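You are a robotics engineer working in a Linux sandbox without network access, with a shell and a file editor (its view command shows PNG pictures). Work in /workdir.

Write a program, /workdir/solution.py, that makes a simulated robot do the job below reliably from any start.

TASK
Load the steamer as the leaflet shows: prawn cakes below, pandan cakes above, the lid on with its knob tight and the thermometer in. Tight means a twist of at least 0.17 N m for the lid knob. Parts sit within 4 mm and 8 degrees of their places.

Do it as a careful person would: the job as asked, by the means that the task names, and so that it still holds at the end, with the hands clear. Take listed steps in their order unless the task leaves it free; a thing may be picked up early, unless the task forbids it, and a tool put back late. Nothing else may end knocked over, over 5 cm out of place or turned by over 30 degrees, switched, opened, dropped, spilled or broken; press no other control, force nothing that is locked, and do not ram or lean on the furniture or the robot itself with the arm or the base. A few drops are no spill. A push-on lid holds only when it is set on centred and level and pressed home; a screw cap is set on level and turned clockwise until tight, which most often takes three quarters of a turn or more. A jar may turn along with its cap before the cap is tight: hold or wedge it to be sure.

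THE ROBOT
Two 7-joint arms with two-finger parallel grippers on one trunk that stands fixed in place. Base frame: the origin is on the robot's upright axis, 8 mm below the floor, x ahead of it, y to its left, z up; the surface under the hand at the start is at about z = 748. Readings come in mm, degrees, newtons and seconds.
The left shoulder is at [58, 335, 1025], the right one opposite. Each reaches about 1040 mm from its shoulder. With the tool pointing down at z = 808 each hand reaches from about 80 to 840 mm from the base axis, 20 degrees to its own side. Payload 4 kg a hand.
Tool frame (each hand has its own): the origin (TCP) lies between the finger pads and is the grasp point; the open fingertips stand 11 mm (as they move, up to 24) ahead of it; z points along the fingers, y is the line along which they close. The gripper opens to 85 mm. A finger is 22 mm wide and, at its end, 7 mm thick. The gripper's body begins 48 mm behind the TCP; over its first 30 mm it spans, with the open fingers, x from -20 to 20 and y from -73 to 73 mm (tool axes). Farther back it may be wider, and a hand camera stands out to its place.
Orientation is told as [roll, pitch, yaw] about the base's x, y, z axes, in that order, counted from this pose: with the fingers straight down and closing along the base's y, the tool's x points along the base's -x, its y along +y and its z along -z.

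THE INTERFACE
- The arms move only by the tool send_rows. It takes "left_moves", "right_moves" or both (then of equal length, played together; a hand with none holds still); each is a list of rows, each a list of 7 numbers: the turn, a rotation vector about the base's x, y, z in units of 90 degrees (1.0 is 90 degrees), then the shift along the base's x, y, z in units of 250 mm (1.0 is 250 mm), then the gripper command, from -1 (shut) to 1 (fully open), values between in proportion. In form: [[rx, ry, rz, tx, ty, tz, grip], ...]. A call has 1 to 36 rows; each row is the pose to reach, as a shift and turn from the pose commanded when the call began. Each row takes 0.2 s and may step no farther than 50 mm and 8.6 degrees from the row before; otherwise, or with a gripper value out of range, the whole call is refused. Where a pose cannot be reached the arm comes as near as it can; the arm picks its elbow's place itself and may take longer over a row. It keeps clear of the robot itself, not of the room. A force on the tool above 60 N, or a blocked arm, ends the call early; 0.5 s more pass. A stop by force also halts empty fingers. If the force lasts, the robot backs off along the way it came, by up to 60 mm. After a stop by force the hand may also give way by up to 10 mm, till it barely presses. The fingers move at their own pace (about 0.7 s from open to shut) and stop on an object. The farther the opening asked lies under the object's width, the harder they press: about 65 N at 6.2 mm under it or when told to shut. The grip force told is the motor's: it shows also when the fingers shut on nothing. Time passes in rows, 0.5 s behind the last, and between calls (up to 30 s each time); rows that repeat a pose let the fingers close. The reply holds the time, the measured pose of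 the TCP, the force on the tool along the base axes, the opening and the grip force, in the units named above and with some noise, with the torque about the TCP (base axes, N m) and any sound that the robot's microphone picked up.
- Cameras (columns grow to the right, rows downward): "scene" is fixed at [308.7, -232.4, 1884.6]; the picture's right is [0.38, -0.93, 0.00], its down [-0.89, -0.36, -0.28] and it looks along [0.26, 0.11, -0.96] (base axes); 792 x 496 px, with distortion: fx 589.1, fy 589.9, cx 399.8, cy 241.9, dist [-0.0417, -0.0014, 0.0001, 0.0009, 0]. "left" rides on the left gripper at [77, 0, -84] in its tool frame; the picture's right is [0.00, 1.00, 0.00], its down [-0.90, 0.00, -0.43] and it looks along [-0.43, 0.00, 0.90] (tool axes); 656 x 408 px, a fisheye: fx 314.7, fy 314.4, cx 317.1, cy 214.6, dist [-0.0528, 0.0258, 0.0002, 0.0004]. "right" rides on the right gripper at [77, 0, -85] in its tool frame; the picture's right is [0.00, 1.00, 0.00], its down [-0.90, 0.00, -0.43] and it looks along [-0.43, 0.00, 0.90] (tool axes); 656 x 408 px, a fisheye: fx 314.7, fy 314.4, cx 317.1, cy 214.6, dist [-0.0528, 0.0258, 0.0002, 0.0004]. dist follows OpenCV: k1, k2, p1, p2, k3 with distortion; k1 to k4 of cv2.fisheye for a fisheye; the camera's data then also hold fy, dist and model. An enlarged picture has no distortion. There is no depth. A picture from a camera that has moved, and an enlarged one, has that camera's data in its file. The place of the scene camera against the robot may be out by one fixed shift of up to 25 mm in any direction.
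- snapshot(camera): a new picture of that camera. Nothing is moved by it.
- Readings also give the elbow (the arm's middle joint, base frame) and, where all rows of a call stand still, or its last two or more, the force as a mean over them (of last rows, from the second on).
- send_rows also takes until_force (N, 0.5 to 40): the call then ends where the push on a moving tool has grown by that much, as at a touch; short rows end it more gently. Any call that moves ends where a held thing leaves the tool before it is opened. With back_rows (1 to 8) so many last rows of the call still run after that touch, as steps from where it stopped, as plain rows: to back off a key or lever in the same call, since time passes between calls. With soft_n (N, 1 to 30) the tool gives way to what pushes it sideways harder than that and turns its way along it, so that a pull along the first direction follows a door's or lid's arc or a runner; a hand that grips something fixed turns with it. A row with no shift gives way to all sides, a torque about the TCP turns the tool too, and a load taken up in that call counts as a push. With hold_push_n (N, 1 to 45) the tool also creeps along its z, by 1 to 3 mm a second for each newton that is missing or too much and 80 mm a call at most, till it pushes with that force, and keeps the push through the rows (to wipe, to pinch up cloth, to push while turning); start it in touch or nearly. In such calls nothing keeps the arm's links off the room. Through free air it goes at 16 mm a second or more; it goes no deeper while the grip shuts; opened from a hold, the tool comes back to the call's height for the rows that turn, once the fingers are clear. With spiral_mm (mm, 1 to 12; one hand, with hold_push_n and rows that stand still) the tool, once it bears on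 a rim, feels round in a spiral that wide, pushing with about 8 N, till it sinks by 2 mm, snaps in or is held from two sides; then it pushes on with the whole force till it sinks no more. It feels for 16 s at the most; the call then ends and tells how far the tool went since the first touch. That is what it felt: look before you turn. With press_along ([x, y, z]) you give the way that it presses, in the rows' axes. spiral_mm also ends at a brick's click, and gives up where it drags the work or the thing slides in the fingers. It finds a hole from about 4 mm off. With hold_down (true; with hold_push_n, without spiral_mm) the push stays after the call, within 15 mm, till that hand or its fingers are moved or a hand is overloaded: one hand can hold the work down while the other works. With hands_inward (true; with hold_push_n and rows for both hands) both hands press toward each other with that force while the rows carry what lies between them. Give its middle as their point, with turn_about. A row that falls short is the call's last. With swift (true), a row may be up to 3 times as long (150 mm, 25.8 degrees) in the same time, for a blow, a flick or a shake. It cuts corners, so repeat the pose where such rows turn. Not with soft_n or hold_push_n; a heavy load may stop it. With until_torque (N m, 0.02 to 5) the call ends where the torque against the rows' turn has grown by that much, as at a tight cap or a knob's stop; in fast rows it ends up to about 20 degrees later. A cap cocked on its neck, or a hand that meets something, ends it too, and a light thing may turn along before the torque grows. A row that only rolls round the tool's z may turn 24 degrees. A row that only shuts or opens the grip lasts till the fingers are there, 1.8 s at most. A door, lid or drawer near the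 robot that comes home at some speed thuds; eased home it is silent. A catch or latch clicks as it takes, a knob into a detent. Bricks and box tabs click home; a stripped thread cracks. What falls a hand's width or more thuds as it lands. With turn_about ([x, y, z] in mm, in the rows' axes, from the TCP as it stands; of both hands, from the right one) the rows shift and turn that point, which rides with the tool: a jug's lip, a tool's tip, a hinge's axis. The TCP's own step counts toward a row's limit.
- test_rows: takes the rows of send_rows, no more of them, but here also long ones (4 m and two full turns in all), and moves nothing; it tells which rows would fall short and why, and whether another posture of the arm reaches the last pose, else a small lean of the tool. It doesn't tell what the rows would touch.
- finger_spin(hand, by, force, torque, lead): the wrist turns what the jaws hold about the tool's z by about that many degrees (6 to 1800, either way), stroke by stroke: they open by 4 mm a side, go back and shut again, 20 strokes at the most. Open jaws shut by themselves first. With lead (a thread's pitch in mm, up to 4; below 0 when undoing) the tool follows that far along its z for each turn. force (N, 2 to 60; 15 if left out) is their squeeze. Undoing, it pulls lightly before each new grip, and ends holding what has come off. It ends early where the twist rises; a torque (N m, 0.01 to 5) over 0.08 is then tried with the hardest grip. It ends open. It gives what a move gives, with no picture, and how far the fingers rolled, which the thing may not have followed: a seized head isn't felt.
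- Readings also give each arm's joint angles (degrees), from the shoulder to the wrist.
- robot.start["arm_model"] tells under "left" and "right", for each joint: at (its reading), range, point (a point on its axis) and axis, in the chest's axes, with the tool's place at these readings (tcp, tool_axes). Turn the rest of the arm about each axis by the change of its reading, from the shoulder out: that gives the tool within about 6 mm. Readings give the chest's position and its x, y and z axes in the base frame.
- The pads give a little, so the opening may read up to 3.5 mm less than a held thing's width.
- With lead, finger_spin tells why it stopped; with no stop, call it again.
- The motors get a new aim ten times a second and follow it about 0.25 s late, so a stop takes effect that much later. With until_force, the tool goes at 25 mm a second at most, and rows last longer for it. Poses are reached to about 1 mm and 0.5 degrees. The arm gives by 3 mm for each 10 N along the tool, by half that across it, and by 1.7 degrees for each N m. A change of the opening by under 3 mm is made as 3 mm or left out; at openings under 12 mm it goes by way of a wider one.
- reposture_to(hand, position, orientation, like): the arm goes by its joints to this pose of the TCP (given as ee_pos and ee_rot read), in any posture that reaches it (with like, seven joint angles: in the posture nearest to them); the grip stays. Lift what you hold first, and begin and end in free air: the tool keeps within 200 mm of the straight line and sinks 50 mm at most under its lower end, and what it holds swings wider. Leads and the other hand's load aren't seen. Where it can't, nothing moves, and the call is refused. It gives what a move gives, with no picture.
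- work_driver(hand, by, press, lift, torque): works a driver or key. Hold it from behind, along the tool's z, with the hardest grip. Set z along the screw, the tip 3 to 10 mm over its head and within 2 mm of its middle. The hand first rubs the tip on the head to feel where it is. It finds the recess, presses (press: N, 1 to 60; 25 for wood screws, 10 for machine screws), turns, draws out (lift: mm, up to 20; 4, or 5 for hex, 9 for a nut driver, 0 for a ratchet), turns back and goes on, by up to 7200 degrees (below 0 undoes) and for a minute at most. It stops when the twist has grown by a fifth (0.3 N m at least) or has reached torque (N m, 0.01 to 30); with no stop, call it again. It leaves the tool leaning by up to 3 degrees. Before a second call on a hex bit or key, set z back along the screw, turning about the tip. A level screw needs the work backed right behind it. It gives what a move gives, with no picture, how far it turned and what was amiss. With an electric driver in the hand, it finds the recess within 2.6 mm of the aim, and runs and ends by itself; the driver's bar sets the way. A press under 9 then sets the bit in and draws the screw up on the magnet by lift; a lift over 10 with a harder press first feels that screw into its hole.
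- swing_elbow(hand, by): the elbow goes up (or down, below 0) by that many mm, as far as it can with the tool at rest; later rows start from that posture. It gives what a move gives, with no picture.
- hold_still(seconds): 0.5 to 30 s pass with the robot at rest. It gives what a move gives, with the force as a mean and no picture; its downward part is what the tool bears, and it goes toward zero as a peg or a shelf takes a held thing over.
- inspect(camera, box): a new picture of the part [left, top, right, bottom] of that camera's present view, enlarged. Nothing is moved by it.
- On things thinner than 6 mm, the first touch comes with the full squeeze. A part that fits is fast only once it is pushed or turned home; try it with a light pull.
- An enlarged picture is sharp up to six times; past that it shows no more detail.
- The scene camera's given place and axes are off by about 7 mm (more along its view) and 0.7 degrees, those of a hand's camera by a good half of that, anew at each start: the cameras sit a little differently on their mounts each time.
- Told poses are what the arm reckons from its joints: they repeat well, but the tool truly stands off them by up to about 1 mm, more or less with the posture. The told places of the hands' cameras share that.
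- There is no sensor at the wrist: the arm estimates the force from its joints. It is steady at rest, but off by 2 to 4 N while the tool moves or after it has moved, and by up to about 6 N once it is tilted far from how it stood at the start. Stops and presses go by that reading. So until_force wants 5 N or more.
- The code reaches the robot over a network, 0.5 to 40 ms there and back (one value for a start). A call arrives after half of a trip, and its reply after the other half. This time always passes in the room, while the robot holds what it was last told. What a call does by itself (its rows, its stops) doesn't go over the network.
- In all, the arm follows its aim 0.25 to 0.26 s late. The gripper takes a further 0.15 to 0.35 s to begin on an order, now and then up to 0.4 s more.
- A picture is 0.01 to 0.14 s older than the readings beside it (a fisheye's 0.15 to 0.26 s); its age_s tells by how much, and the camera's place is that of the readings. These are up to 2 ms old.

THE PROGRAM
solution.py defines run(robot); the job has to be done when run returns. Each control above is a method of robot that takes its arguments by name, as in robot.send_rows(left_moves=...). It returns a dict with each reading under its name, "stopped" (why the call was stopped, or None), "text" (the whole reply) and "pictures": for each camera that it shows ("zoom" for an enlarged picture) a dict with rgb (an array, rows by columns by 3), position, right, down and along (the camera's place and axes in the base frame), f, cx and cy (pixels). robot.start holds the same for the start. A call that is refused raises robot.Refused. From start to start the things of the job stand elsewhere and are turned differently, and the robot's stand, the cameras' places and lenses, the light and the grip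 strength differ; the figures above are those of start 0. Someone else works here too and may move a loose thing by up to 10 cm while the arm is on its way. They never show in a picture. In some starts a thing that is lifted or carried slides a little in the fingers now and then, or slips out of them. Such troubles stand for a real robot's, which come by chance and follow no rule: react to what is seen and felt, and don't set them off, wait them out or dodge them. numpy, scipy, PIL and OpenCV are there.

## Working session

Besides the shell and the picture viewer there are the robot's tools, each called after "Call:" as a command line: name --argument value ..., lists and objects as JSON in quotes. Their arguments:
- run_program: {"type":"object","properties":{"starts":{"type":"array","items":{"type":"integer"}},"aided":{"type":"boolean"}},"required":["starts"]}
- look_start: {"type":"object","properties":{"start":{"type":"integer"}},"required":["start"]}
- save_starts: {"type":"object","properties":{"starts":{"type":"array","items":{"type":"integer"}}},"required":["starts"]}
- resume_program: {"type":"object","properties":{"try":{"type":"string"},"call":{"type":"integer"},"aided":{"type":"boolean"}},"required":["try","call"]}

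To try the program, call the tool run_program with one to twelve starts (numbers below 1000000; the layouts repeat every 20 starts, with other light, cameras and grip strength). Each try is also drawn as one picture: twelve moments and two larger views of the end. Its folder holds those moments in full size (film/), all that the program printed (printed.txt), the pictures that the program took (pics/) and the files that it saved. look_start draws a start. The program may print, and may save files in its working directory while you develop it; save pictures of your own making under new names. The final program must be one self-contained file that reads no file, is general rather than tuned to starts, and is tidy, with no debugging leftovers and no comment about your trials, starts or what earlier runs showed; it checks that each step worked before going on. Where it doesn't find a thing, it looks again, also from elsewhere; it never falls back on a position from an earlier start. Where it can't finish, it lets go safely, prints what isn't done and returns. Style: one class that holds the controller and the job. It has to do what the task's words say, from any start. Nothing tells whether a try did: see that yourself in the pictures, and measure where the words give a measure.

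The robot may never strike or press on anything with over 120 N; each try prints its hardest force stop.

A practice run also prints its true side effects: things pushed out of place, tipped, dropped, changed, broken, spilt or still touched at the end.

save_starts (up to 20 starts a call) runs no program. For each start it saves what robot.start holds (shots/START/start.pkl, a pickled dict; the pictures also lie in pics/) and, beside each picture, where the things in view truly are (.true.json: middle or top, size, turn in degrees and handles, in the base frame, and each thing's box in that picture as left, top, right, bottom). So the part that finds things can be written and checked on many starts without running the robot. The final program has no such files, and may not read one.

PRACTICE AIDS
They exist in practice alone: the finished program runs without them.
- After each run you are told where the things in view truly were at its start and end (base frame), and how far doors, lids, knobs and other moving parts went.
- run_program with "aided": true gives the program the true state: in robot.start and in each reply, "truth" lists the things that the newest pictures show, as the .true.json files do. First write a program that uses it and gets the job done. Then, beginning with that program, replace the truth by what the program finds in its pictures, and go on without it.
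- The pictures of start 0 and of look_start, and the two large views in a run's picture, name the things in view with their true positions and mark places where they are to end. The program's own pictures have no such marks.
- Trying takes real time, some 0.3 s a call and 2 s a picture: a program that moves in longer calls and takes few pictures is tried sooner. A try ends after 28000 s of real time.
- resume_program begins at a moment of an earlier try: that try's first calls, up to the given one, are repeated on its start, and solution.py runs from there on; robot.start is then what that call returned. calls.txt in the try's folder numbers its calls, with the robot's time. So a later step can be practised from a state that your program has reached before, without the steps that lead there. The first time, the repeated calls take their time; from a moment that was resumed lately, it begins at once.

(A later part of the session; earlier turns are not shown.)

```bash
cd /workdir/dev && sed -n 1,420p p3.py
```

```text
class SteamerLoader:
    """Controls the two arms and loads the steamer. A setback raises RuntimeError, and the step is tried again."""

    def __init__(self, robot):
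        self.robot, self.readings = robot, robot.start
        self.aim = {hand: self.reckon(hand) for hand in SIDE}
        self.opening = {hand: 85 for hand in SIDE}
        self.mount = {hand: np.zeros(6) for hand in SIDE}
        self.tier_views = {}
        self.table = 740.0                        # rough until the cameras have measured it
        self.parts = {}                           # by name; a held part keeps the place it was taken from
        self.held = {}                            # by hand: the part's name, place and axes in the tool's frame
        self.numbers = count(1)
        self.handled = None                       # the cake that was last reached for
        self.recounted, self.dropped = set(), set()
        self.failed_grips = []
        self.clutter = np.zeros((0, 3))
        self.free_spots = [np.array([550.0, 350, 0])]  # no furniture stands to the right of these
        self.top = "pot"                          # the steamer's uppermost part
        self.yaw = -90.0                          # where the lid's grommet is to point
        self.screwed = 0                          # how far the knob has been turned
        self.attempt = 0                          # how often the present step has been tried before
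        self.vacated = {hand: [] for hand in SIDE}  # where large parts have left room on the table

    # ------------------------------------------------------------ moving

    def read(self, hand, name):
        return np.array(self.readings[f"{hand}_{name}"], float)

    def pose(self, hand):
        axes = Rotation.from_euler("xyz", self.read(hand, "ee_rot"), degrees=True).as_matrix() @ tool(180)
        return self.read(hand, "ee_pos"), axes

    def reckon(self, hand):
        """The hand's coordinates, with the heading wound as far as its wrist is."""
        at, axes = self.pose(hand)
        return coordinates(at, axes, bearing(at - SHOULDER[hand]) - SIDE[hand] * self.read(hand, "joint angles")[6])

    def play(self, hand, stops, shift=45, twist=8.4, **limits):
        """Goes through the stops. Returns whether one of the limits ended the move early."""
        way = [row for a, b in zip([self.aim[hand], *stops], stops) for row in steps(a, b, shift, twist)]
        while way:
            start, start_axes = pose_at(self.aim[hand])
            rows = ([*turn_of(axes @ start_axes.T) / 90, *(at - start) / 250, self.opening[hand] / 42.5 - 1]
                    for at, axes in map(pose_at, way[:36]))
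            rows = np.array(list(takewhile(lambda row: norm(row[:3]) < 1.9, rows)))
            self.readings = self.robot.send_rows(**{f"{hand}_moves": rows.tolist()}, **limits)
            self.aim[hand], way = way[len(rows) - 1], way[len(rows):]
            stopped = self.readings["stopped"] or ""
            if stopped or "out of reach" in self.readings["text"]:
                self.aim[hand] = coordinates(*self.pose(hand), self.aim[hand][6])
                way = way and steps(self.aim[hand], way[0], shift, twist) + way[1:]
            if hand in self.held and ("left the tool" in stopped or not self.grips(hand)):
                self.dropped.add(self.held[hand][0])
                raise RuntimeError(f"the {self.part_with(hand)} slipped out of the {hand} hand")
            if stopped and not limits:
                raise RuntimeError(stopped)
            if stopped:
                return True
        return False

    def move(self, hand, at=None, axes=None, by=0, pause=0, **options):
        """Moves straight to a pose or by a shift, and stays there for some rows."""
        now, now_axes = pose_at(self.aim[hand])
        goal = coordinates((now if at is None else at) + by, now_axes if axes is None else axes, self.aim[hand][6])
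        return self.play(hand, [goal] * (1 + pause), **options)

    def set_opening(self, hand, opening):
        self.opening[hand] = opening
        self.move(hand)

    def grips(self, hand):
        return self.read(hand, "opening") > self.opening[hand] + 0.8

    def route(self, hand, goal):
        """Stops on the way to the goal that rise no higher than it takes to clear what stands there."""
        way = np.array([self.aim[hand], *steps(self.aim[hand], goal, 30, 8)])
        body, cylinders = hand_points(self.opening[hand]), self.obstacles()
        if hand in self.held:
            name, offset, turned = self.held[hand]
            shape = self.parts[name].shape
            load = offset + np.vstack([ring(shape.radius, 0, 20)[:, :3], Z * shape.height]) @ turned.T
            body = np.vstack([body, np.pad(load, [(0, 0), (0, 1)])])
            if not shape.rests:
                way[:, 3:6] = turn(np.outer(way[:, 6] - goal[6], Z)) @ goal[3:6]
        for stop in way:
            stop[:3] -= overreach(hand, *pose_at(stop))
            points = stop[:3] + body[:, :3] @ pose_at(stop)[1].T
            aside = Y * min(0, (self.room_on_left(points) - body[:, 3]).min())
            near = cdist((points + aside)[:, :2], cylinders[:, :2]) < cylinders[:, 3] + body[:, 3:] + 14
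            tops = np.where(near, cylinders[:, 2], 0).max(1, initial=self.table + 44)
            stop[:3] += aside + Z * max(0, (tops + body[:, 3] + 14 - points[:, 2]).max())
        heights = maximum_filter1d(way[:, 2], 3)
        way[:, 2] = np.minimum(np.maximum.accumulate(heights), np.maximum.accumulate(heights[::-1])[::-1])
        way[:, :3] -= [overreach(hand, *pose_at(stop)) for stop in way]
        return [*way, goal]

    def travel(self, hand, at, axes, opening=None, within=10):
        """Goes to a pose in free air."""
        self.opening[hand] = opening or self.opening[hand]
        goal = coordinates(at - overreach(hand, at, axes), axes, bearing(at - SHOULDER[hand]))
        self.play(hand, self.route(hand, goal) + [goal])
        reached = coordinates(*self.pose(hand), goal[6])
        if norm(reached - goal) > 1.6:
            self.aim[hand] = reached
            self.play(hand, [goal, goal])
        if norm(coordinates(*self.pose(hand), goal[6]) - goal) > within:
            raise RuntimeError(f"the {hand} arm does not get to its pose")

    def middle(self):
        return self.parts["pot"].at[1] if "pot" in self.parts else 0

    def park(self, hand):
        """Takes the hand out of the other one's way."""
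        at = np.array([520, self.middle() + SIDE[hand] * 410, self.table + 240])
        at[1] += min(0, self.room_on_left(at[None])[0] - 95)
        if norm(self.aim[hand][:3] - at) > 30:
            self.unwind(hand)
            self.travel(hand, at, tool(0))

    def unwind(self, hand):
        """Brings a wound-up arm back to its usual posture. A wrist that has flipped over is straightened for that."""
        joints = self.read(hand, "joint angles")
        if joints[[1, 5]].min() < 0 or abs(joints[[2, 4]]).max() > 55:
            lean, at = 45 * (joints[5] < 0), self.aim[hand][:3]
            high = np.array([520 + 3 * lean, SIDE[hand] * np.clip(SIDE[hand] * at[1], 220, 300), 1110])
            with suppress(self.robot.Refused):
                self.play(hand, self.route(hand, coordinates(high, tool(0, lean), 0)))
                self.readings = self.robot.reposture_to(hand=hand, position=high.tolist(),
                                                        orientation=[0, int(lean), 180], like=HOME_JOINTS)
            self.aim[hand] = self.reckon(hand)

    def make_ready(self, hand):
        self.park(OTHER[hand])
        self.unwind(hand)

    # ------------------------------------------------------------ choosing poses

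    def obstacles(self, least=0):
        """Cylinders (x, y, top, radius) around the known parts of at least that radius."""
        rows = [(0, 0, 0, 0)]
        for name, part in self.parts.items():
            if part.shape.radius >= least and all(name != load[0] for load in self.held.values()):
                bulk = np.array(part.shape.bulk)
                rows.append(np.column_stack([part.at + bulk[:, :3] @ part.axes.T, bulk[:, 3]]))
        return np.vstack(rows)

    def room_on_left(self, points):
        """Furniture may stand right beside the table, so the hands go no farther left than the job's things."""
        spots = np.array(self.free_spots)
        return (spots[:, 1] - 0.15 * abs(points[:, :1] - spots[:, 0])).max(1) - points[:, 1]

    def easiest(self, hand, poses, opening=85, penalties=0):
        """The pose that suits the arm best and leaves the hand most room, and its cost."""
        body, cylinders, costs = hand_points(opening), self.obstacles(), []
        cylinders = cylinders[norm(cylinders[:, :2] - poses[0][0][:2]) < 400]
        clutter = self.clutter[norm(self.clutter - poses[0][0]) < 170]
        clutter = np.pad(flat(clutter) + Z * (self.table + 44), [(0, 0), (0, 1)])
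        finger = body[:, 3] == 0
        for at, axes in poses:
            points = at + body[:, :3] @ axes.T
            depth = cylinders[:, 3] - norm(cylinders[:, :2] - (at + 14 * axes[:, 2])[:2])
            entered = (depth > 12) & (cylinders[:, 3] == TIER.radius)
            gaps = gaps_to(points, cylinders)
            gaps[np.ix_(finger, depth > 0)] = 99
            gaps[:, entered] = gaps_to(points, cylinders[entered] - [0, 0, 0, 4], -1)
            gaps = np.minimum(gaps.min(1, initial=99), self.room_on_left(points))
            gaps = np.minimum(gaps, points[:, 2] - self.table + 99 * finger) - body[:, 3]
            unknown = gaps_to(points, clutter).min(1, initial=99) - body[:, 3]
            cramp = sum(excess(10, gaps[group].min(), 1) + excess(10, unknown[group].min(), 1.4) for group in (finger, ~finger))
            failures = sum(alike((at, axes), pose) for pose in self.failed_grips)
            costs.append(strain(hand, at, axes) + cramp + excess(1, gaps.min(), 0.2) + 300 * failures)
        costs = np.add(costs, penalties)
        return poses[costs.argmin()], costs.min()

    # ------------------------------------------------------------ looking

    def picture(self, hand, at=None, radius=0):
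        """The hand camera's whole view, or the enlarged surroundings of a point."""
        tcp, axes = self.pose(hand)
        if at is None:
            pic = self.robot.snapshot(camera=hand)["pictures"][hand]
        else:
            view = remounted(camera_at(self.robot.start["pictures"][hand], tcp + axes @ EYE, axes @ EYE_AXES), self.mount[hand])
            middle, half = project(view, at), view["f"] * radius / norm(at - view["position"])
            corners = np.clip(np.add([middle.real, middle.imag], [[-half], [half]]), 0, view["rgb"].shape[1::-1])
            pic = self.robot.inspect(camera=hand, box=corners.astype(int).ravel().tolist())["pictures"]["zoom"]
        opening = self.read(hand, "opening") + 5 * (hand in self.held)
        return remounted({**pic, "hand": (tcp, axes, opening)}, self.mount[hand])

    def look_down(self, hand, at, distance, headings=range(-90, 91, 30), leans=range(-5, 46, 10), up=Z):
        """Aims the camera at a point, from straight above or from the given side if the arm can."""
        ahead = bearing(at - SHOULDER[hand])
        options = [tool(ahead + heading, lean) for heading, lean in product(headings, leans)]
        poses = [(at - axes @ (EYE + distance * EYE_AXES[:, 2]), axes) for axes in options]
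        self.make_ready(hand)
        pose, _ = self.easiest(hand, poses, penalties=[(angle(axes @ EYE_AXES[:, 2], -up) / 6) ** 2 for axes in options])
        self.travel(hand, *pose, 85, within=80)

    def sweep(self, hand, rounds, first=()):
        """Pictures of the hand's side of the table; each round looks from other places."""
        changes = np.take([(0, 0, 0), (70, 50, -45), (-60, -40, 30)], rounds, axis=0, mode="wrap")
        views = [(change + view) * [1, SIDE[hand], SIDE[hand]] + Y * self.middle() for change in changes for view in VANTAGES[hand]]
        for x, y, heading in [(*spot[:2], 0) for spot in first] + views:
            self.look_down(hand, np.array([x, y, self.table]), 390, [heading, heading - 45 * SIDE[hand]])
            yield self.picture(hand)

    def hidden(self, pic, points, margin, least):
        """Whether the lines of sight to these points pass near a known part of at least that radius."""
        cylinders, eye = self.obstacles(least), pic["position"]
        slopes = (points - eye) / (points[:, 2:] - eye[2])
        return np.any([gaps_to(eye + slopes * (self.table + z - eye[2]), cylinders).min(1) < margin
                       for z in (0, 20, 40, 70, 100, 140, 180, 220, 260) if self.table + z < eye[2]], axis=0)

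    def remember(self, name, part):
        self.parts[name] = part
        self.free_spots.append(part.at + Y * (part.shape.radius + 36))
        return part

    def note_cakes(self, pic):
        middles = circles(pic, 23.3, self.table + 26, 0.5)
        for middle in middles[~self.hidden(pic, middles, 3, 50)][:20]:
            cup = fit(pic, CUP, [(middle - Z * 26, UPRIGHT)], 3, SLIDE)
            plain = angle(Z, pic["position"] - middle) < 47 and in_sight(pic, middle + ring(20, 0, 12)[:, :3]).all()
            if plain and cup.score > 0.55 and flavour_of(pic, cup):
                known = [name for name, part in self.parts.items() if part.shape is CUP and norm(part.at - cup.at) < 40]
                self.remember(known[0] if known else f"{flavour_of(pic, cup)} cake {next(self.numbers)}", cup)

    def note_clutter(self, pic):
        def plain(points):
            return (unit(pic["position"] - points) @ Z > 0.84) & in_sight(pic, points)

        points = clutter_in(pic, self.table)[0]
        points = points[plain(points)]
        self.clutter = np.vstack([self.clutter[~plain(self.clutter)], points[~self.hidden(pic, points, 9, 0)]])

    def nearest_level(self, at):
        return flat(at) + Z * min(self.table + LEVELS, key=lambda z: abs(z - at[2]))

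    def look_closely(self, hand, shape, at, up=Z):
        """Measures a part from above, if it is there."""
        return self.look_at_large(hand, shape, at, up) if shape.radius > 50 else self.look_at_small(hand, shape, at)

    def look_at_small(self, hand, shape, at):
        """A second, slanting view tells the part from things of another height."""
        at = self.nearest_level(at) if self.on_steamer(at) else flat(at) + Z * self.table
        middle = at + Z * shape.height / 2
        self.look_down(hand, middle, 230)
        part = locate(self.picture(hand, middle, 60), shape, at, 25, FREE)
        if part.score < 0.45:
            return None
        self.look_down(hand, part.at, 230, leans=ASLANT)
        again = fit(self.picture(hand, part.at, 60), shape, [(part.at, part.axes)], 8, SLIDE_TURN)
        return part if again.score > 0.45 and norm(again.at - part.at) < 3 else None

    def look_at_large(self, hand, shape, at, up):
        """A part that rests flat gets the height of its level."""
        middle = at + up * shape.height / 2
        self.look_down(hand, middle, 260, up=up)
        pic = self.picture(hand, middle, 145)
        part = locate(pic, shape, at, 25, SLIDE_TURN if shape is POT else FREE)
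        if shape is not POT:
            poses = [(at + z * up, turn(swing(Z, up)) @ axes) for z in range(-32, 33, 8) for axes in tilts(30, 6)]
            askew = locate_askew(pic, shape, poses)
            part = askew if askew.score > part.score + 0.05 else part
        if part.score < (0.65 if is_lid(shape) else 0.5) or abs(part.at[2] - at[2]) > 30:
            return None
        if norm(part.at - self.nearest_level(part.at)) < 4 and tilt_of(part) < 1.5:
            return part._replace(at=self.nearest_level(part.at), axes=levelled(part.axes))
        return part

    def look_around(self, hand, shape, first):
        """Finds a dropped tier or lid: on the steamer, near the first places, or leaning on the steamer's side."""
        top = self.parts[self.top]
        spots = [*first, *top.at + 140 * toward(SIDE[hand] * np.array([90, 30, 150]))]
        floors = [flat(spot) + Z * self.table for spot in spots]
        for floor, steepest in [(top.at + Z * (top.shape.height - NESTING), 12), *product(floors, [76])]:
            self.look_down(hand, floor + Z * (steepest + 14), 360, up=Z + unit(flat(floor - top.at)))
            rough = locate_askew(self.picture(hand), shape, leaning(floor, shape.radius, steepest))
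            part = self.look_at_large(hand, shape, rough.at, rough.axes[:, 2])
            if part and norm(part.at - top.at) > 20:
                return part

    def likely_places(self, hand, pic, shape):
        """Where in the job's part of the table the hand's present view seems to show such a part, the likeliest first."""
        def best(guesses, least):
            return [flat(f.at) + Z * self.table for f in sorted(guesses, key=lambda f: -f.score)[:4] if f.score > least]

        places = candidates(pic, shape, self.table)
        mine = SIDE[hand] * places[:, 1] > -30 if shape is TIER else abs(places[:, 1] - self.middle()) < 720
        within_reach = (abs(places[:, 0] - 600) < 380) & (self.room_on_left(places) > -20)
        places = places[mine & within_reach & ~self.hidden(pic, places, 3, 0)][:12]
        places = best([locate(pic, shape, at, 22, SLIDE_TURN) for at in places], 0.3)
        if shape.radius > 50:
            return places
        return best([locate(self.picture(hand, at + Z * 15, 55), shape, at, 25, SLIDE_TURN) for at in places], 0.5)

    def spot(self, hand, pic, shape):
        """Such a part, if a closer look bears out that the picture shows one."""
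        return next(filter(None, (self.look_closely(hand, shape, at) for at in self.likely_places(hand, pic, shape))), None)

    def examine(self, hand, name, *shapes):
        """Measures a part of one of these shapes where it was last seen, or else searches the table for it."""
        last = self.parts.get(name)
        for shape in shapes:
            if part := last and self.look_closely(hand, shape, last.at, last.axes[:, 2]):
                return self.remember(name, part)
        first = [self.parts.pop(name).at] if last else []
        if name in self.dropped and shapes[0].radius > 50 and (part := self.look_around(hand, shapes[0], first)):
            return self.remember(name, part)
        for number, shape in product(range(3), shapes):
            for pic in self.sweep(hand, [number], [] if number else first):
                if part := self.spot(hand, pic, shape):
                    return self.remember(name, part)
        raise RuntimeError(f"the {name} is nowhere to be seen")

    def examine_top(self, hand, shape):
        """Measures the steamer's uppermost part. Where that has moved by more than its play, the rest has gone along."""
        if self.top == "pot":
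            return self.examine(hand, "pot", POT)
        last = self.parts[self.top]
        if not (top := self.look_closely(hand, shape, last.at)):
            top = self.look_closely(hand, shape, locate(self.picture(hand), shape, last.at, 120, SLIDE_TURN).at)
        if not top:
            raise RuntimeError(f"the {self.top} is not to be seen on the steamer")
        if norm(shift := flat(top.at - last.at)) > (3 if shape is TIER else 10 + 3 * tilt_of(top)):
            self.parts.update({name: part._replace(at=part.at + shift) for name, part in self.parts.items() if self.on_steamer(part.at)})
        return self.remember(self.top, top)

    def on_steamer(self, at):
        return "pot" in self.parts and norm(flat(at - self.parts["pot"].at)) < POT.radius

    def to_centre(self, part, most):
        """The shift, of that length at most, that brings a part over the pot's middle."""
        shift = flat(self.parts["pot"].at - part.at)
        return unit(shift) * min(norm(shift), most)

    # ------------------------------------------------------------ handling

    def in_hand(self, hand):
        (at, axes), (name, offset, turned) = self.pose(hand), self.held[hand]
        return self.parts[name]._replace(at=at + axes @ offset, axes=axes @ turned)

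    def hold(self, hand, name, part):
        at, axes = self.pose(hand)
        self.held[hand] = name, (part.at - at) @ axes, axes.T @ part.axes

    def part_with(self, hand):
        part, name = self.in_hand(hand), self.held.pop(hand)[0]
        self.parts[name] = part
        return name

    def holding(self, hand, at, axes):
        """The tool pose that brings the held part to this pose."""
        _, offset, turned = self.held[hand]
        return at - axes @ turned.T @ offset, axes @ turned.T

    def close_on(self, hand, name, part):
        self.parts[name] = part
        self.set_opening(hand, part.shape.grip.firm)
        if not self.grips(hand) or self.read(hand, "opening") > part.shape.grip.loose - 4:
            self.set_opening(hand, part.shape.grip.wide)
            raise RuntimeError(f"the fingers did not close on the {name}")
        self.hold(hand, name, part)

    def opening_for(self, part):
        return part.shape.grip.loose if self.on_steamer(part.at) else part.shape.grip.wide

    def grasp(self, hand, name, at, axes):
        """Takes a part with the tool at this pose, after a last look from just above it."""
        part = self.parts[name]
        self.make_ready(hand)
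        self.travel(hand, at - 48 * axes[:, 2], axes, self.opening_for(part))
        pic = self.picture(hand, part.at, 50) if part.shape.radius < 20 else self.picture(hand)
        seen = fit(pic, part.shape, [(part.at, part.axes)], 8, SLIDE_TURN)
        if seen.score < 0.35:
            raise RuntimeError(f"the {name} is not where it was")
        if part.shape.rests:
            seen = part
        at, up = at + seen.at - part.at, upward(axes)
        self.failed_grips.append((at, axes))
        if self.move(hand, at + 30 * up, until_force=8) or self.move(hand, at, until_force=8):
            self.move(hand, by=30 * up)
            raise RuntimeError(f"the fingers met something at the {name}")
        self.close_on(hand, name, seen)
        self.failed_grips.clear()
        self.move(hand, by=Z * 24, shift=8)

    def regard(self, hand):
        """Measures how the part sits in the fingers, in which it may have slid."""
        part, (tcp, axes) = self.in_hand(hand), self.pose(hand)
        pic = self.picture(hand, tcp + 14 * axes[:, 2], 40) if part.shape.radius < 50 else self.picture(hand)
        seen = in_fingers(pic, part)
        if seen.score < 0.3:
            raise RuntimeError(f"the {self.held[hand][0]} does not sit in the fingers as it should")
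        self.hold(hand, self.held[hand][0], seen)

    def seat(self, hand, at, axes, depth):
        """Lowers the held part by touch; where it does not sink into its place, tries again just beside."""
        tcp, turned = self.holding(hand, at, axes)
        for aside in [0 * Z, *1.5 * toward(np.arange(0, 360, 60))]:
            if self.move(hand, tcp + aside + Z * (depth + 4), turned, until_force=10):
                break
            self.move(hand, tcp + aside - Z * 2, shift=2.5, until_force=6)
            if self.pose(hand)[0][2] - tcp[2] < depth * 0.55:
                return
            self.move(hand, by=Z * 4)
        self.move(hand, by=Z * 20)
        raise RuntimeError(f"the {self.held[hand][0]} does not go into its place")

    def release(self, hand):
        self.set_opening(hand, self.parts[self.part_with(hand)].shape.grip.loose)
        self.move(hand, by=Z * 36, shift=12, pause=1)

    def set_down(self, hand, at, axes):
        self.travel(hand, *self.holding(hand, at + Z * 30, axes))
        self.move(hand, by=Z * -22, until_force=8)
        self.move(hand, by=Z * -10, shift=2, until_force=5)
```

```bash
cd /workdir/dev && sed -n '421,$p' p3.py
```

```text
        self.release(hand)

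    def put_back(self, hand):
        """Sets the held part down where it was taken from."""
        self.unwind(hand)
        part = self.parts[self.held[hand][0]]
        poses = [self.holding(hand, part.at, turn(Z * a) @ part.axes) for a in range(0, 360, 12)]
        self.set_down(hand, part.at, self.easiest(hand, poses, part.shape.grip.loose)[0][1] @ self.held[hand][2])

    def carry(self, hand, name, place, by):
        """Takes a part and seats it level at the place, turned by that angle or one that comes to the same."""
        part, plans = self.parts[name], []
        shape = part.shape
        leans = (0, 12, -12) if shape.radius > 50 else (0, 12, 22, 32, -15)
        for lean, side, first in product(leans, (1, -1)[:1 + bool(shape.grip.out)], range(0, shape.period, 12)):
            headings = np.arange(first, 360, shape.period)
            picks = [grip_pose(shape, part.at, a, lean, side, part.axes[:, 2]) for a in headings]
            puts = [grip_pose(shape, place + Z * 24, a + by, lean, side) for a in headings]
            (pick, cost), (put, more) = (self.easiest(hand, poses, shape.grip.wide) for poses in (picks, puts))
            plans.append((cost + more + (lean / 8) ** 2, pick, put))
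        _, pick, put = min(plans, key=lambda plan: plan[0])
        axes = put[1] @ pick[1].T @ part.axes
        self.grasp(hand, name, *pick)
        if shape.radius > 50 and part.at[2] < self.table + 4:
            self.vacated[hand].append(part.at)
        if tilt_of(part) > 10:
            self.move(hand, by=Z * 1.2 * tilt_of(part), shift=15)
        self.travel(hand, *self.holding(hand, place + Z * 26, axes))
        self.regard(hand)
        if shape is KNOB:
            place = self.steady_top(self.picture(hand)).at + Z * KNOB_SEAT
        self.seat(hand, place, axes, NESTING)
        self.release(hand)

    def grip_across(self, hand, part, slant):
        """The easiest grip across the width of a lying part, its axis at that slant to the fingers, and its cost."""
        floor, offsets = self.table, [0 * Z]
        if self.on_steamer(part.at):
            floor, offsets = self.parts[self.top].at[2] + PLATE, [X * x + Z * z for x in (0, -7, 7) for z in (0, 3)]
        poses, penalties, body = [], [], hand_points(part.shape.grip.loose)
        for roll, offset in product(range(0, 360, 6), offsets):
            axes = part.axes @ turn(Z * roll) @ turn(Y * -slant)
            at, lean = part.at - axes @ (14 * Z + offset), angle(axes[:, 2], -Z)
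            if lean < 51 and abs(axes[2, 1]) < 0.45:
                lowest = (at + body[body[:, 3] == 0, :3] @ axes.T)[:, 2].min()
                poses.append((at + upward(axes) * max(0, floor + 3 - lowest), axes))
                penalties.append((lean / 12) ** 2 + (axes[2, 1] / 0.07) ** 2 + 3 * abs(offset).sum())
        return self.easiest(hand, poses, self.opening_for(part), penalties) if poses else (None, np.inf)

    def set_upright(self, name):
        """Sets a fallen part on the table, as nearly upright as a hand can turn it."""
        part, plans = self.parts[name], []
        heights, tilts = np.transpose(part.shape.rests)
        for hand in SIDE:
            spots = self.vacated[hand] + [part.at] * (not self.on_steamer(part.at))
            if not spots or SIDE[hand] * (self.middle() - part.at[1]) > 150:
                continue
            picks = {slant: self.grip_across(hand, part, slant) for slant in range(-180, 180, 5)}
            for lean in range(-50, 66, 5):
                poses = [(flat(spot) + Z * (self.table + heights[0]) - 14 * axes[:, 2], axes)
                         for spot in spots for axes in (tool(a, lean) for a in range(0, 360, 15))]
                put, more = self.easiest(hand, poses, part.shape.grip.wide)
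                for slant, (pick, cost) in picks.items():
                    plans.append((cost + more + (angle(put[1] @ turn(Y * slant) @ Z, Z) / 9) ** 2, hand, pick, put))
        _, hand, pick, (at, axes) = min(plans, key=lambda plan: plan[0])
        self.grasp(hand, name, *pick)
        turned = axes @ self.held[hand][2]
        self.set_down(hand, flat(at + 14 * axes[:, 2]) + Z * (self.table + np.interp(angle(turned[:, 2], Z), tilts, heights)), turned)

    def steady_top(self, pic):
        """The steamer's uppermost part as this picture, taken from just above it, shows it."""
        top = self.parts[self.top]
        seen = fit(pic, top.shape, [(top.at, top.axes)], 10, SLIDE)
        if seen.score < 0.2:
            raise RuntimeError("the steamer is not where it was")
        return seen

    # ------------------------------------------------------------ the job: each step returns True once it is seen done

    def view_tier(self, hand, name):
        """Looks at a tier from several sides, which tells how the camera sits on the hand."""
        tier, views = self.examine(hand, name, TIER), []
        middle = tier.at + Z * 12
        for heading, lean, distance in ((0, 25, 330), (75, 35, 230), (75, 5, 210), (-75, 0, 210)):
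            self.look_down(hand, middle, distance, [SIDE[hand] * heading], [lean])
            pic = self.picture(hand, middle, 95)
            views.append((pic, fit(pic, TIER, [(tier.at + Z * z, tier.axes) for z in range(-10, 11, 2)], 20, FREE, tries=3)))
        self.tier_views[hand] = views
        return min(seen.score for _, seen in views) > 0.4 and mount_errors([views])[2] < 0.7

    def survey(self):
        errors, self.table, _ = mount_errors(list(self.tier_views.values()))
        self.mount = dict(zip(self.tier_views, errors))
        self.parts = {name: part._replace(at=flat(part.at) + Z * self.table) for name, part in self.parts.items()}
        pot = self.examine("right", "pot", POT)
        pics = [pic for hand in ("right", "left") for pic in self.sweep(hand, [0])]
        self.parts.update({f"leaflet {k}": leaflet for k, leaflet in enumerate(leaflets_in(pics, pot.at))})
        for note, pic in product((self.note_cakes, self.note_clutter), pics):
            note(pic)
        return True

    def stack(self, hand, name, shape):
        """Sets a tier or the lid on the steamer, centred over the pot and turned like it."""
        if not (covered := self.brought(name)):
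            base = self.examine_top(hand, TIER)
            turned = wrap(yaw_of(base) - self.yaw, base.shape.period)
            self.yaw += turned * (base.shape is POT or abs(turned) > 5)
        base, part = self.parts[self.top], self.examine(hand, name, shape)
        if covered and not self.brought(name):
            return False
        place = base.at + self.to_centre(base, 0.9) + Z * (base.shape.height - NESTING)
        by = wrap(self.yaw - yaw_of(part), shape.period)
        if norm(part.at - place) > 2.8 or tilt_of(part) > 1.5 or abs(by) > (7 if shape is LID else 4):
            return self.carry(hand, name, place, by)
        self.top = name
        return True

    def lacks(self, flavour):
        return sum(flavour in name for name in self.parts) < len(HOLES)

    def add_cake(self, kind, cup):
        self.remember(f"{kind} cake {next(self.numbers)}", cup)

    def fill(self, flavour):
        """Sets one more cake in the top tier, or first stands up one that has fallen over."""
        self.find_cakes(flavour)
        tier = self.parts[self.top]
        loaded = [part.at for name, part in self.parts.items() if name.startswith("loaded")]
        holes = [hole for hole in (HOLES + Z * CUP_SEAT) @ tier.axes.T if all(norm(tier.at + hole - at) > 20 for at in loaded)]
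        if not holes:
            return flavour in self.recounted or self.recount(flavour)
        names = [name for name in self.parts if name.startswith(flavour)]
        if not names:
            raise RuntimeError(f"no more {flavour} cakes are to be seen")
        for self.handled in names:
            if self.parts[self.handled].shape is FALLEN_CUP:
                return self.set_upright(self.handled)
        hand, self.handled, *plan = self.plan_cake(names, holes)
        self.load_cake(hand, self.handled, *plan)

    def recount(self, flavour):
        """Looks the full tier over, since setting one cake in may have upset another."""
        self.check_tier("right", flavour)
        self.recounted.add(flavour)

    def plan_cake(self, names, holes):
        """Shares the holes out so that every cake can be brought to its own, and picks the easiest one."""
        middle, styles = self.parts[self.top].at, list(product(SIDE, (0, 12, 22, -15)))
        picks = {(name, hand, lean): self.easiest(hand, [grip_pose(CUP, self.parts[name].at, a, lean) for a in range(0, 360, 12)],
                                                  CUP.grip.wide, excess(SIDE[hand] * (middle - self.parts[name].at)[1], 100, 10))
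                 for name in names for hand, lean in styles}
        puts = [{(hand, lean): self.easiest(hand, [grip_pose(CUP, middle + hole + Z * 54, bearing(hole) + a, lean) for a in (0, 180)],
                                            CUP.grip.loose, (lean / 8) ** 2) for hand, lean in styles} for hole in holes]
        costs = np.array([[[picks[(name, *style)][1] + put[style][1] for style in styles] for put in puts] for name in names])
        plans = []
        for cake, hole in zip(*linear_sum_assignment(costs.min(2))):
            name, (hand, lean) = names[cake], styles[costs[cake, hole].argmin()]
            pick, cost = picks[name, hand, lean]
            urgency = 20 * self.on_steamer(self.aim[hand][:3]) - cost
            plans.append((urgency, hand, name, holes[hole], pick, puts[hole][hand, lean][0]))
        return max(plans, key=lambda plan: plan[0])[1:]

    def load_cake(self, hand, name, hole, pick, put):
        self.grasp(hand, name, *pick)
        self.travel(hand, *put)
        self.regard(hand)
        place = self.steady_top(self.picture(hand)).at + hole
        self.seat(hand, place, levelled(self.in_hand(hand).axes), 10)
        self.release(hand)
        pic = self.picture(hand, place + Z * 20, 70)
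        with suppress(RuntimeError):
            place = self.steady_top(pic).at + hole
        if not seated(pic, place):
            raise RuntimeError(f"the {name} does not sit in its hole")
        self.parts[f"loaded {name}"] = self.parts.pop(name)._replace(at=place)

    def find_cakes(self, flavour):
        """Looks for the cakes that are not known; one that was handled but not loaded may now lie anywhere."""
        last = self.parts.pop(self.handled, None)
        near = "right" if (last.at[1] < self.middle() if last else self.attempt % 2) else "left"
        if last or self.attempt and self.lacks(flavour):
            self.check_tier(near, flavour)
        for hand, first in ((near, [last.at] if last else []), (OTHER[near], [])):
            pics = self.sweep(hand, [self.attempt + 1], first)
            while self.lacks(flavour) and (pic := next(pics, None)):
                cup = self.spot(hand, pic, FALLEN_CUP)
                if cup and tilt_of(cup) > 25:
                    self.add_cake(flavour, cup)
                    self.note_clutter(self.picture(hand))
                else:
                    self.note_cakes(pic)

    def check_tier(self, hand, flavour):
        """Notes anew which cakes sit in the top tier's holes, and which lie in it otherwise."""
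        tier = self.examine_top(hand, TIER)
        middle, holes = tier.at + Z * 30, HOLES @ tier.axes.T
        above = self.picture(hand, middle, 110)
        self.look_down(hand, middle, 240, leans=ASLANT)
        aslant = self.picture(hand, middle, 110)
        self.parts = {name: part for name, part in self.parts.items() if flavour not in name or not self.on_steamer(part.at)}
        taken = [place for place in tier.at + holes + Z * CUP_SEAT if seated(aslant, place)]
        for place in taken:
            self.add_cake(f"loaded {flavour}", Found(CUP, place, UPRIGHT, 1))
        strays = strays_in(tier, above, aslant)
        while self.lacks(flavour) and (cup := next(strays, None)):
            if all(norm(cup.at - place - Z * 20) > 19 for place in taken):
                taken.append(cup.at - Z * 20)
                self.add_cake(flavour, cup)

    def brought(self, name):
        return name in self.parts and self.on_steamer(self.parts[name].at)

    def knob_on(self, seat):
        self.look_down("right", seat, 200, leans=ASLANT)
        seen = fit(self.picture("right", seat + Z * 15, 45), KNOB, [(seat, UPRIGHT)], 8, SLIDE)
        return seen.score > 0.4 and norm(seen.at - seat) < 5

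    def set_knob(self):
        lid = self.examine_top("right", LID) if self.attempt > self.brought("knob") else self.parts["lid"]
        seat = lid.at + Z * KNOB_SEAT
        if self.brought("knob") and self.knob_on(seat):
            return True
        knob = self.examine("right", "knob", *((KNOB, FALLEN_KNOB) if self.attempt else (KNOB,)))
        self.note_clutter(self.picture("right"))
        if knob.shape is FALLEN_KNOB:
            return self.set_upright("knob")
        self.carry("right", "knob", seat, 0)

    def tighten(self):
        """The left hand screws the knob down, while the right one holds the lid by its grommet."""
        lid = self.examine_top("right", KNOBBED_LID)
        seat, ahead = lid.at + Z * KNOB_SEAT, bearing(lid.at - SHOULDER["left"])
        short = norm(overreach("left", *grip_pose(KNOB, seat, 0)))
        lean, half = (short / 3.2, 50) if short > 11 else (0, 100)
        self.park("right")
        self.travel("left", *grip_pose(KNOB, seat + Z * 20, ahead - half, lean), KNOB.grip.loose)
        seat += np.mean([self.knob_offset(seat, heading, lean) for heading in (ahead - half, ahead + half)], 0)
        seat += self.hold_lid(lid)
        if self.round_knob(seat, ahead + half, lean, until_force=10):
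            raise RuntimeError("the fingers met something at the knob")
        for _ in range(1300 // half):
            self.set_opening("left", KNOB.grip.firm)
            if not self.grips("left"):
                raise RuntimeError("the fingers did not close on the knob")
            if tight := self.stroke(seat - Z * 0.5, ahead - half, lean):
                break
            self.set_opening("left", 44)
            self.round_knob(seat, ahead + half, lean)
        self.set_opening("right", 36)
        self.round_knob(seat, self.aim["left"][6] + wrap(self.yaw - yaw_of(lid)) + 2, lean)
        self.move("left", by=Z * -2)
        self.set_opening("left", 44)
        for hand in SIDE:
            self.move(hand, by=Z * 20, shift=10)
        self.screwed *= tight                     # a knob that never gets tight has not taken the thread
        return tight

    def hold_lid(self, lid):
        """Pinches the grommet and eases the lid up and off the tier's wall. Returns how far that has moved the knob."""
        at, axes = fork_pose(lid.at, yaw_of(lid))
        self.travel("right", at + Z * 22, axes, 24)
        if self.move("right", at, shift=4, until_force=8) and self.aim["right"][2] > at[2] + 3:
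            raise RuntimeError("the fingers met something at the grommet")
        self.set_opening("right", 0)
        if not self.grips("right"):
            raise RuntimeError("the fingers did not close on the grommet")
        shift = flat(self.parts["upper tier"].at - lid.at)
        shift = unit(shift) * min(norm(shift), 2) * (norm(shift) < 5)
        self.move("right", at + Z * 3.5, axes)
        self.move("right", by=shift)
        return shift + Z * 2

    def sunk(self):
        return Z * THREAD_PITCH * min(self.screwed / 360, THREAD_TURNS)

    def round_knob(self, seat, heading, lean, **limits):
        """Takes the left hand round the knob's axis to that heading."""
        start = self.aim["left"][6]
        headings = np.linspace(start, heading, 2 + int(abs(heading - start) / 23))
        stops = [coordinates(*grip_pose(KNOB, seat - self.sunk(), a, lean), a) for a in headings]
        stopped = self.play("left", stops, twist=8.4 if lean else 23.5, **limits)
        self.screwed += (start - self.aim["left"][6]) * (self.opening["left"] <= KNOB.grip.firm)
        return stopped

    def knob_offset(self, seat, heading, lean):
        self.round_knob(seat + Z * 20, heading, lean)
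        knob = fit(self.picture("left", seat + Z * 20, 40), KNOB, [(seat - self.sunk(), UPRIGHT)], 6, SLIDE)
        if knob.score < 0.4:
            raise RuntimeError("the knob is not where it was")
        return flat(knob.at - seat)

    def stroke(self, seat, end, lean):
        """Turns the gripped knob: briskly while the thread runs free, then by feel. Returns whether it is tight."""
        brisk = min(360 * THREAD_TURNS - 40 - self.screwed, self.aim["left"][6] - end)
        if brisk > 1:
            self.round_knob(seat, self.aim["left"][6] - brisk, lean, until_torque=0.7)
        if self.aim["left"][6] < end + 1:
            return False
        self.set_opening("left", 0)
        self.set_opening("right", 19)
        if self.turn_by_feel(seat, end, lean):
            return True
        self.set_opening("right", 0)
        return False

    def turn_by_feel(self, seat, end, lean):
        """The twist shows in how far the loose grommet pushes the right hand aside, about 1 mm for 0.12 N m.

        The left arm gives way as well, and is aimed against that so that the lid stays centred.
        Weak fingers may slip on the tight knob, so a lesser twist that lasts will also do.
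        """
        bias, strained = 0, 0
        while (heading := self.aim["left"][6]) > end + 1:
            give = (self.pose("right")[0] - self.aim["right"][:3]) @ toward(self.yaw - 90)
            strained += give > 1.6
            if give > 2.6 or strained > 9:
                self.round_knob(seat, heading + give + 1.5, lean)
                return True
            bias = np.clip(bias + 0.7 * flat(grip_pose(KNOB, seat, heading, lean)[0] - self.pose("left")[0]), -4, 4)
            self.round_knob(seat + bias, heading - min(4, 3.9 - give), lean)
        return False

    def straighten_lid(self):
        """Eases the lid back by its knob if it has followed the tightening; lifted, it puts no twist on the thread.

        It goes past the middle by its play, which brings the tier under it back as well.
        """
        lid = self.examine_top("right", KNOBBED_LID)
        by, shift = wrap(self.yaw - yaw_of(lid)), self.to_centre(lid, 5 + 3 * tilt_of(lid))
        if abs(by) < 4 and norm(shift) < 1.6 + self.attempt and tilt_of(lid) < 2:
            return True
        up, rise = lid.axes[:, 2], Z * 2 * max(0, tilt_of(lid) - 1)
        knob = Found(KNOB, lid.at + lid.axes @ (Z * KNOB_SEAT - self.sunk()), lid.axes, 1)
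        place = self.nearest_level(lid.at) + shift + Z * KNOB_SEAT - self.sunk()
        poses = [grip_pose(KNOB, knob.at + 24 * up, a, lean, up=up) for a in range(-90, 91, 15) for lean in (0, 12)]
        pose, _ = self.easiest("right", poses, KNOB.grip.loose, [(shift @ axes[:, 0]) ** 2 for _, axes in poses])
        self.travel("right", *pose, KNOB.grip.loose)
        self.move("right", by=-24 * up, until_force=10)
        self.close_on("right", "knob", knob)
        self.move("right", by=Z * 3 + rise, shift=1.5)
        for beyond in (rise if rise.any() else self.to_centre(lid, 3.4) / 2, 0):
            self.move("right", *self.holding("right", place + beyond + Z * 3, turn(Z * self.yaw)), shift=1, twist=2)
        self.move("right", by=Z * -1.8)
        self.release("right")
        self.parts["lid"] = lid._replace(at=self.nearest_level(lid.at) + shift, axes=turn(Z * self.yaw))

    def gauge_place(self):
        return self.parts["lid"].at + self.parts["lid"].axes @ GROMMET + Z * 6

    def insertion(self, offset, turned):
        """The tool pose that holds the thermometer just over the grommet, with the hand away from the knob, and its cost."""
        above, headings = self.gauge_place() + Z * (GAUGE.height + 8), range(0, 360, 12)
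        return self.easiest("right", [(above - tool(a) @ turned.T @ offset, tool(a) @ turned.T) for a in headings],
                            GAUGE.grip.loose, [excess(abs(wrap(a - self.yaw - 180)), 40, 3) for a in headings])

    def resting(self, slant):
        """How to stand the thermometer on its edge where another part has left room: the tool's axes, the dial's place, the cost."""
        plans = []
        for spot, heading, droop in product(self.vacated["right"], range(0, 360, 20), (0, 8)):
            gauge = Found(GAUGE, spot + Z * GAUGE.radius, turn(Z * heading) @ turn(Y * (90 - droop)), 1)
            put, cost = self.grip_across("right", gauge, slant)
            plans.append((put and put[1], gauge.at, cost + droop + (self.grip_across("right", gauge, -75)[1] if put else 0)))
        return min(plans, key=lambda plan: plan[2])

    def gauge_in(self):
        place = self.gauge_place()
        self.look_down("right", place, 170, leans=ASLANT)
        seen = fit(self.picture("right", place, 40), GAUGE, [(place + Z * z, tool(0)) for z in range(0, 21, 2)], 3, SHIFT, tries=11)
        return seen.score > 0.4 and norm(seen.at - place) < 5

    def insert_gauge(self):
        """Takes the thermometer and puts it in; if it lies the wrong way for that, first stands it on its edge."""
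        if self.brought("thermometer") and self.gauge_in():
            return True
        if self.attempt:
            self.examine_top("right", KNOBBED_LID)
        gauge, plans = self.examine("right", "thermometer", GAUGE), []
        self.note_clutter(self.picture("right"))
        for slant in range(-145, 146, 10):
            pick, cost = self.grip_across("right", gauge, slant)
            if pick and -90 < slant < -60:
                plans.append((cost + self.insertion(14 * Z, turn(Y * slant))[1] + ((slant + 75) / 8) ** 2, pick, slant, None))
            elif pick:
                *rest, more = self.resting(slant)
                plans.append((cost + more + 40, pick, slant, rest))
        _, pick, slant, rest = min(plans, key=lambda plan: plan[0])
        self.parts["thermometer"] = gauge._replace(axes=pick[1] @ turn(Y * slant))
        self.grasp("right", "thermometer", *pick)
        if rest:
            return self.set_down("right", rest[1], rest[0] @ self.held["right"][2])
        self.travel("right", *self.insertion(*self.held["right"][1:])[0])
        self.regard("right")
        self.seat("right", self.gauge_place(), levelled(self.in_hand("right").axes, -Z), 30)
        self.release("right")

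    def stand_back(self):
        for hand in SIDE:
            self.park(hand)
        return True

    def let_go(self, hand):
        """Frees the hand: what it carries is put back, anything else is let go of where it is."""
        for _ in range(3):
            try:
                if hand in self.held:
                    return self.put_back(hand)
                self.set_opening(hand, min(self.read(hand, "opening") + 8, 85))
                return self.move(hand, by=Z * 30, shift=15)
            except Exception as setback:
                print(f"Setback: {setback}")

    def persist(self, step, tries):
        for self.attempt in range(tries):
            try:
                if step():
                    return True
            except Exception as setback:
                print(f"Setback: {setback}")
                for hand in sorted(SIDE, key=lambda h: h in self.held):
                    self.let_go(hand)
        return False

    def job(self):
        return [("measuring the left camera", partial(self.view_tier, "left", "lower tier"), 4),
                ("measuring the right camera", partial(self.view_tier, "right", "upper tier"), 4),
                ("surveying the table", self.survey, 3),
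                ("the lower tier", partial(self.stack, "left", "lower tier", TIER), 7),
                ("the prawn cakes", partial(self.fill, "prawn"), 18),
                ("the upper tier", partial(self.stack, "right", "upper tier", TIER), 7),
                ("the pandan cakes", partial(self.fill, "pandan"), 18),
                ("the lid", partial(self.stack, "right", "lid", LID), 7),
                ("the knob", self.set_knob, 8),
                ("tightening the knob", self.tighten, 3),
                ("straightening the lid", self.straighten_lid, 4),
                ("the thermometer", self.insert_gauge, 9)]

    def run(self):
        job = self.job()
        while job and self.persist(*job[0][1:]):
            job.pop(0)
        self.persist(self.stand_back, 3)
        print("Not done: " + ", ".join(label for label, _, _ in job) if job else "The steamer is loaded.")


def run(robot):
    SteamerLoader(robot).run()
```

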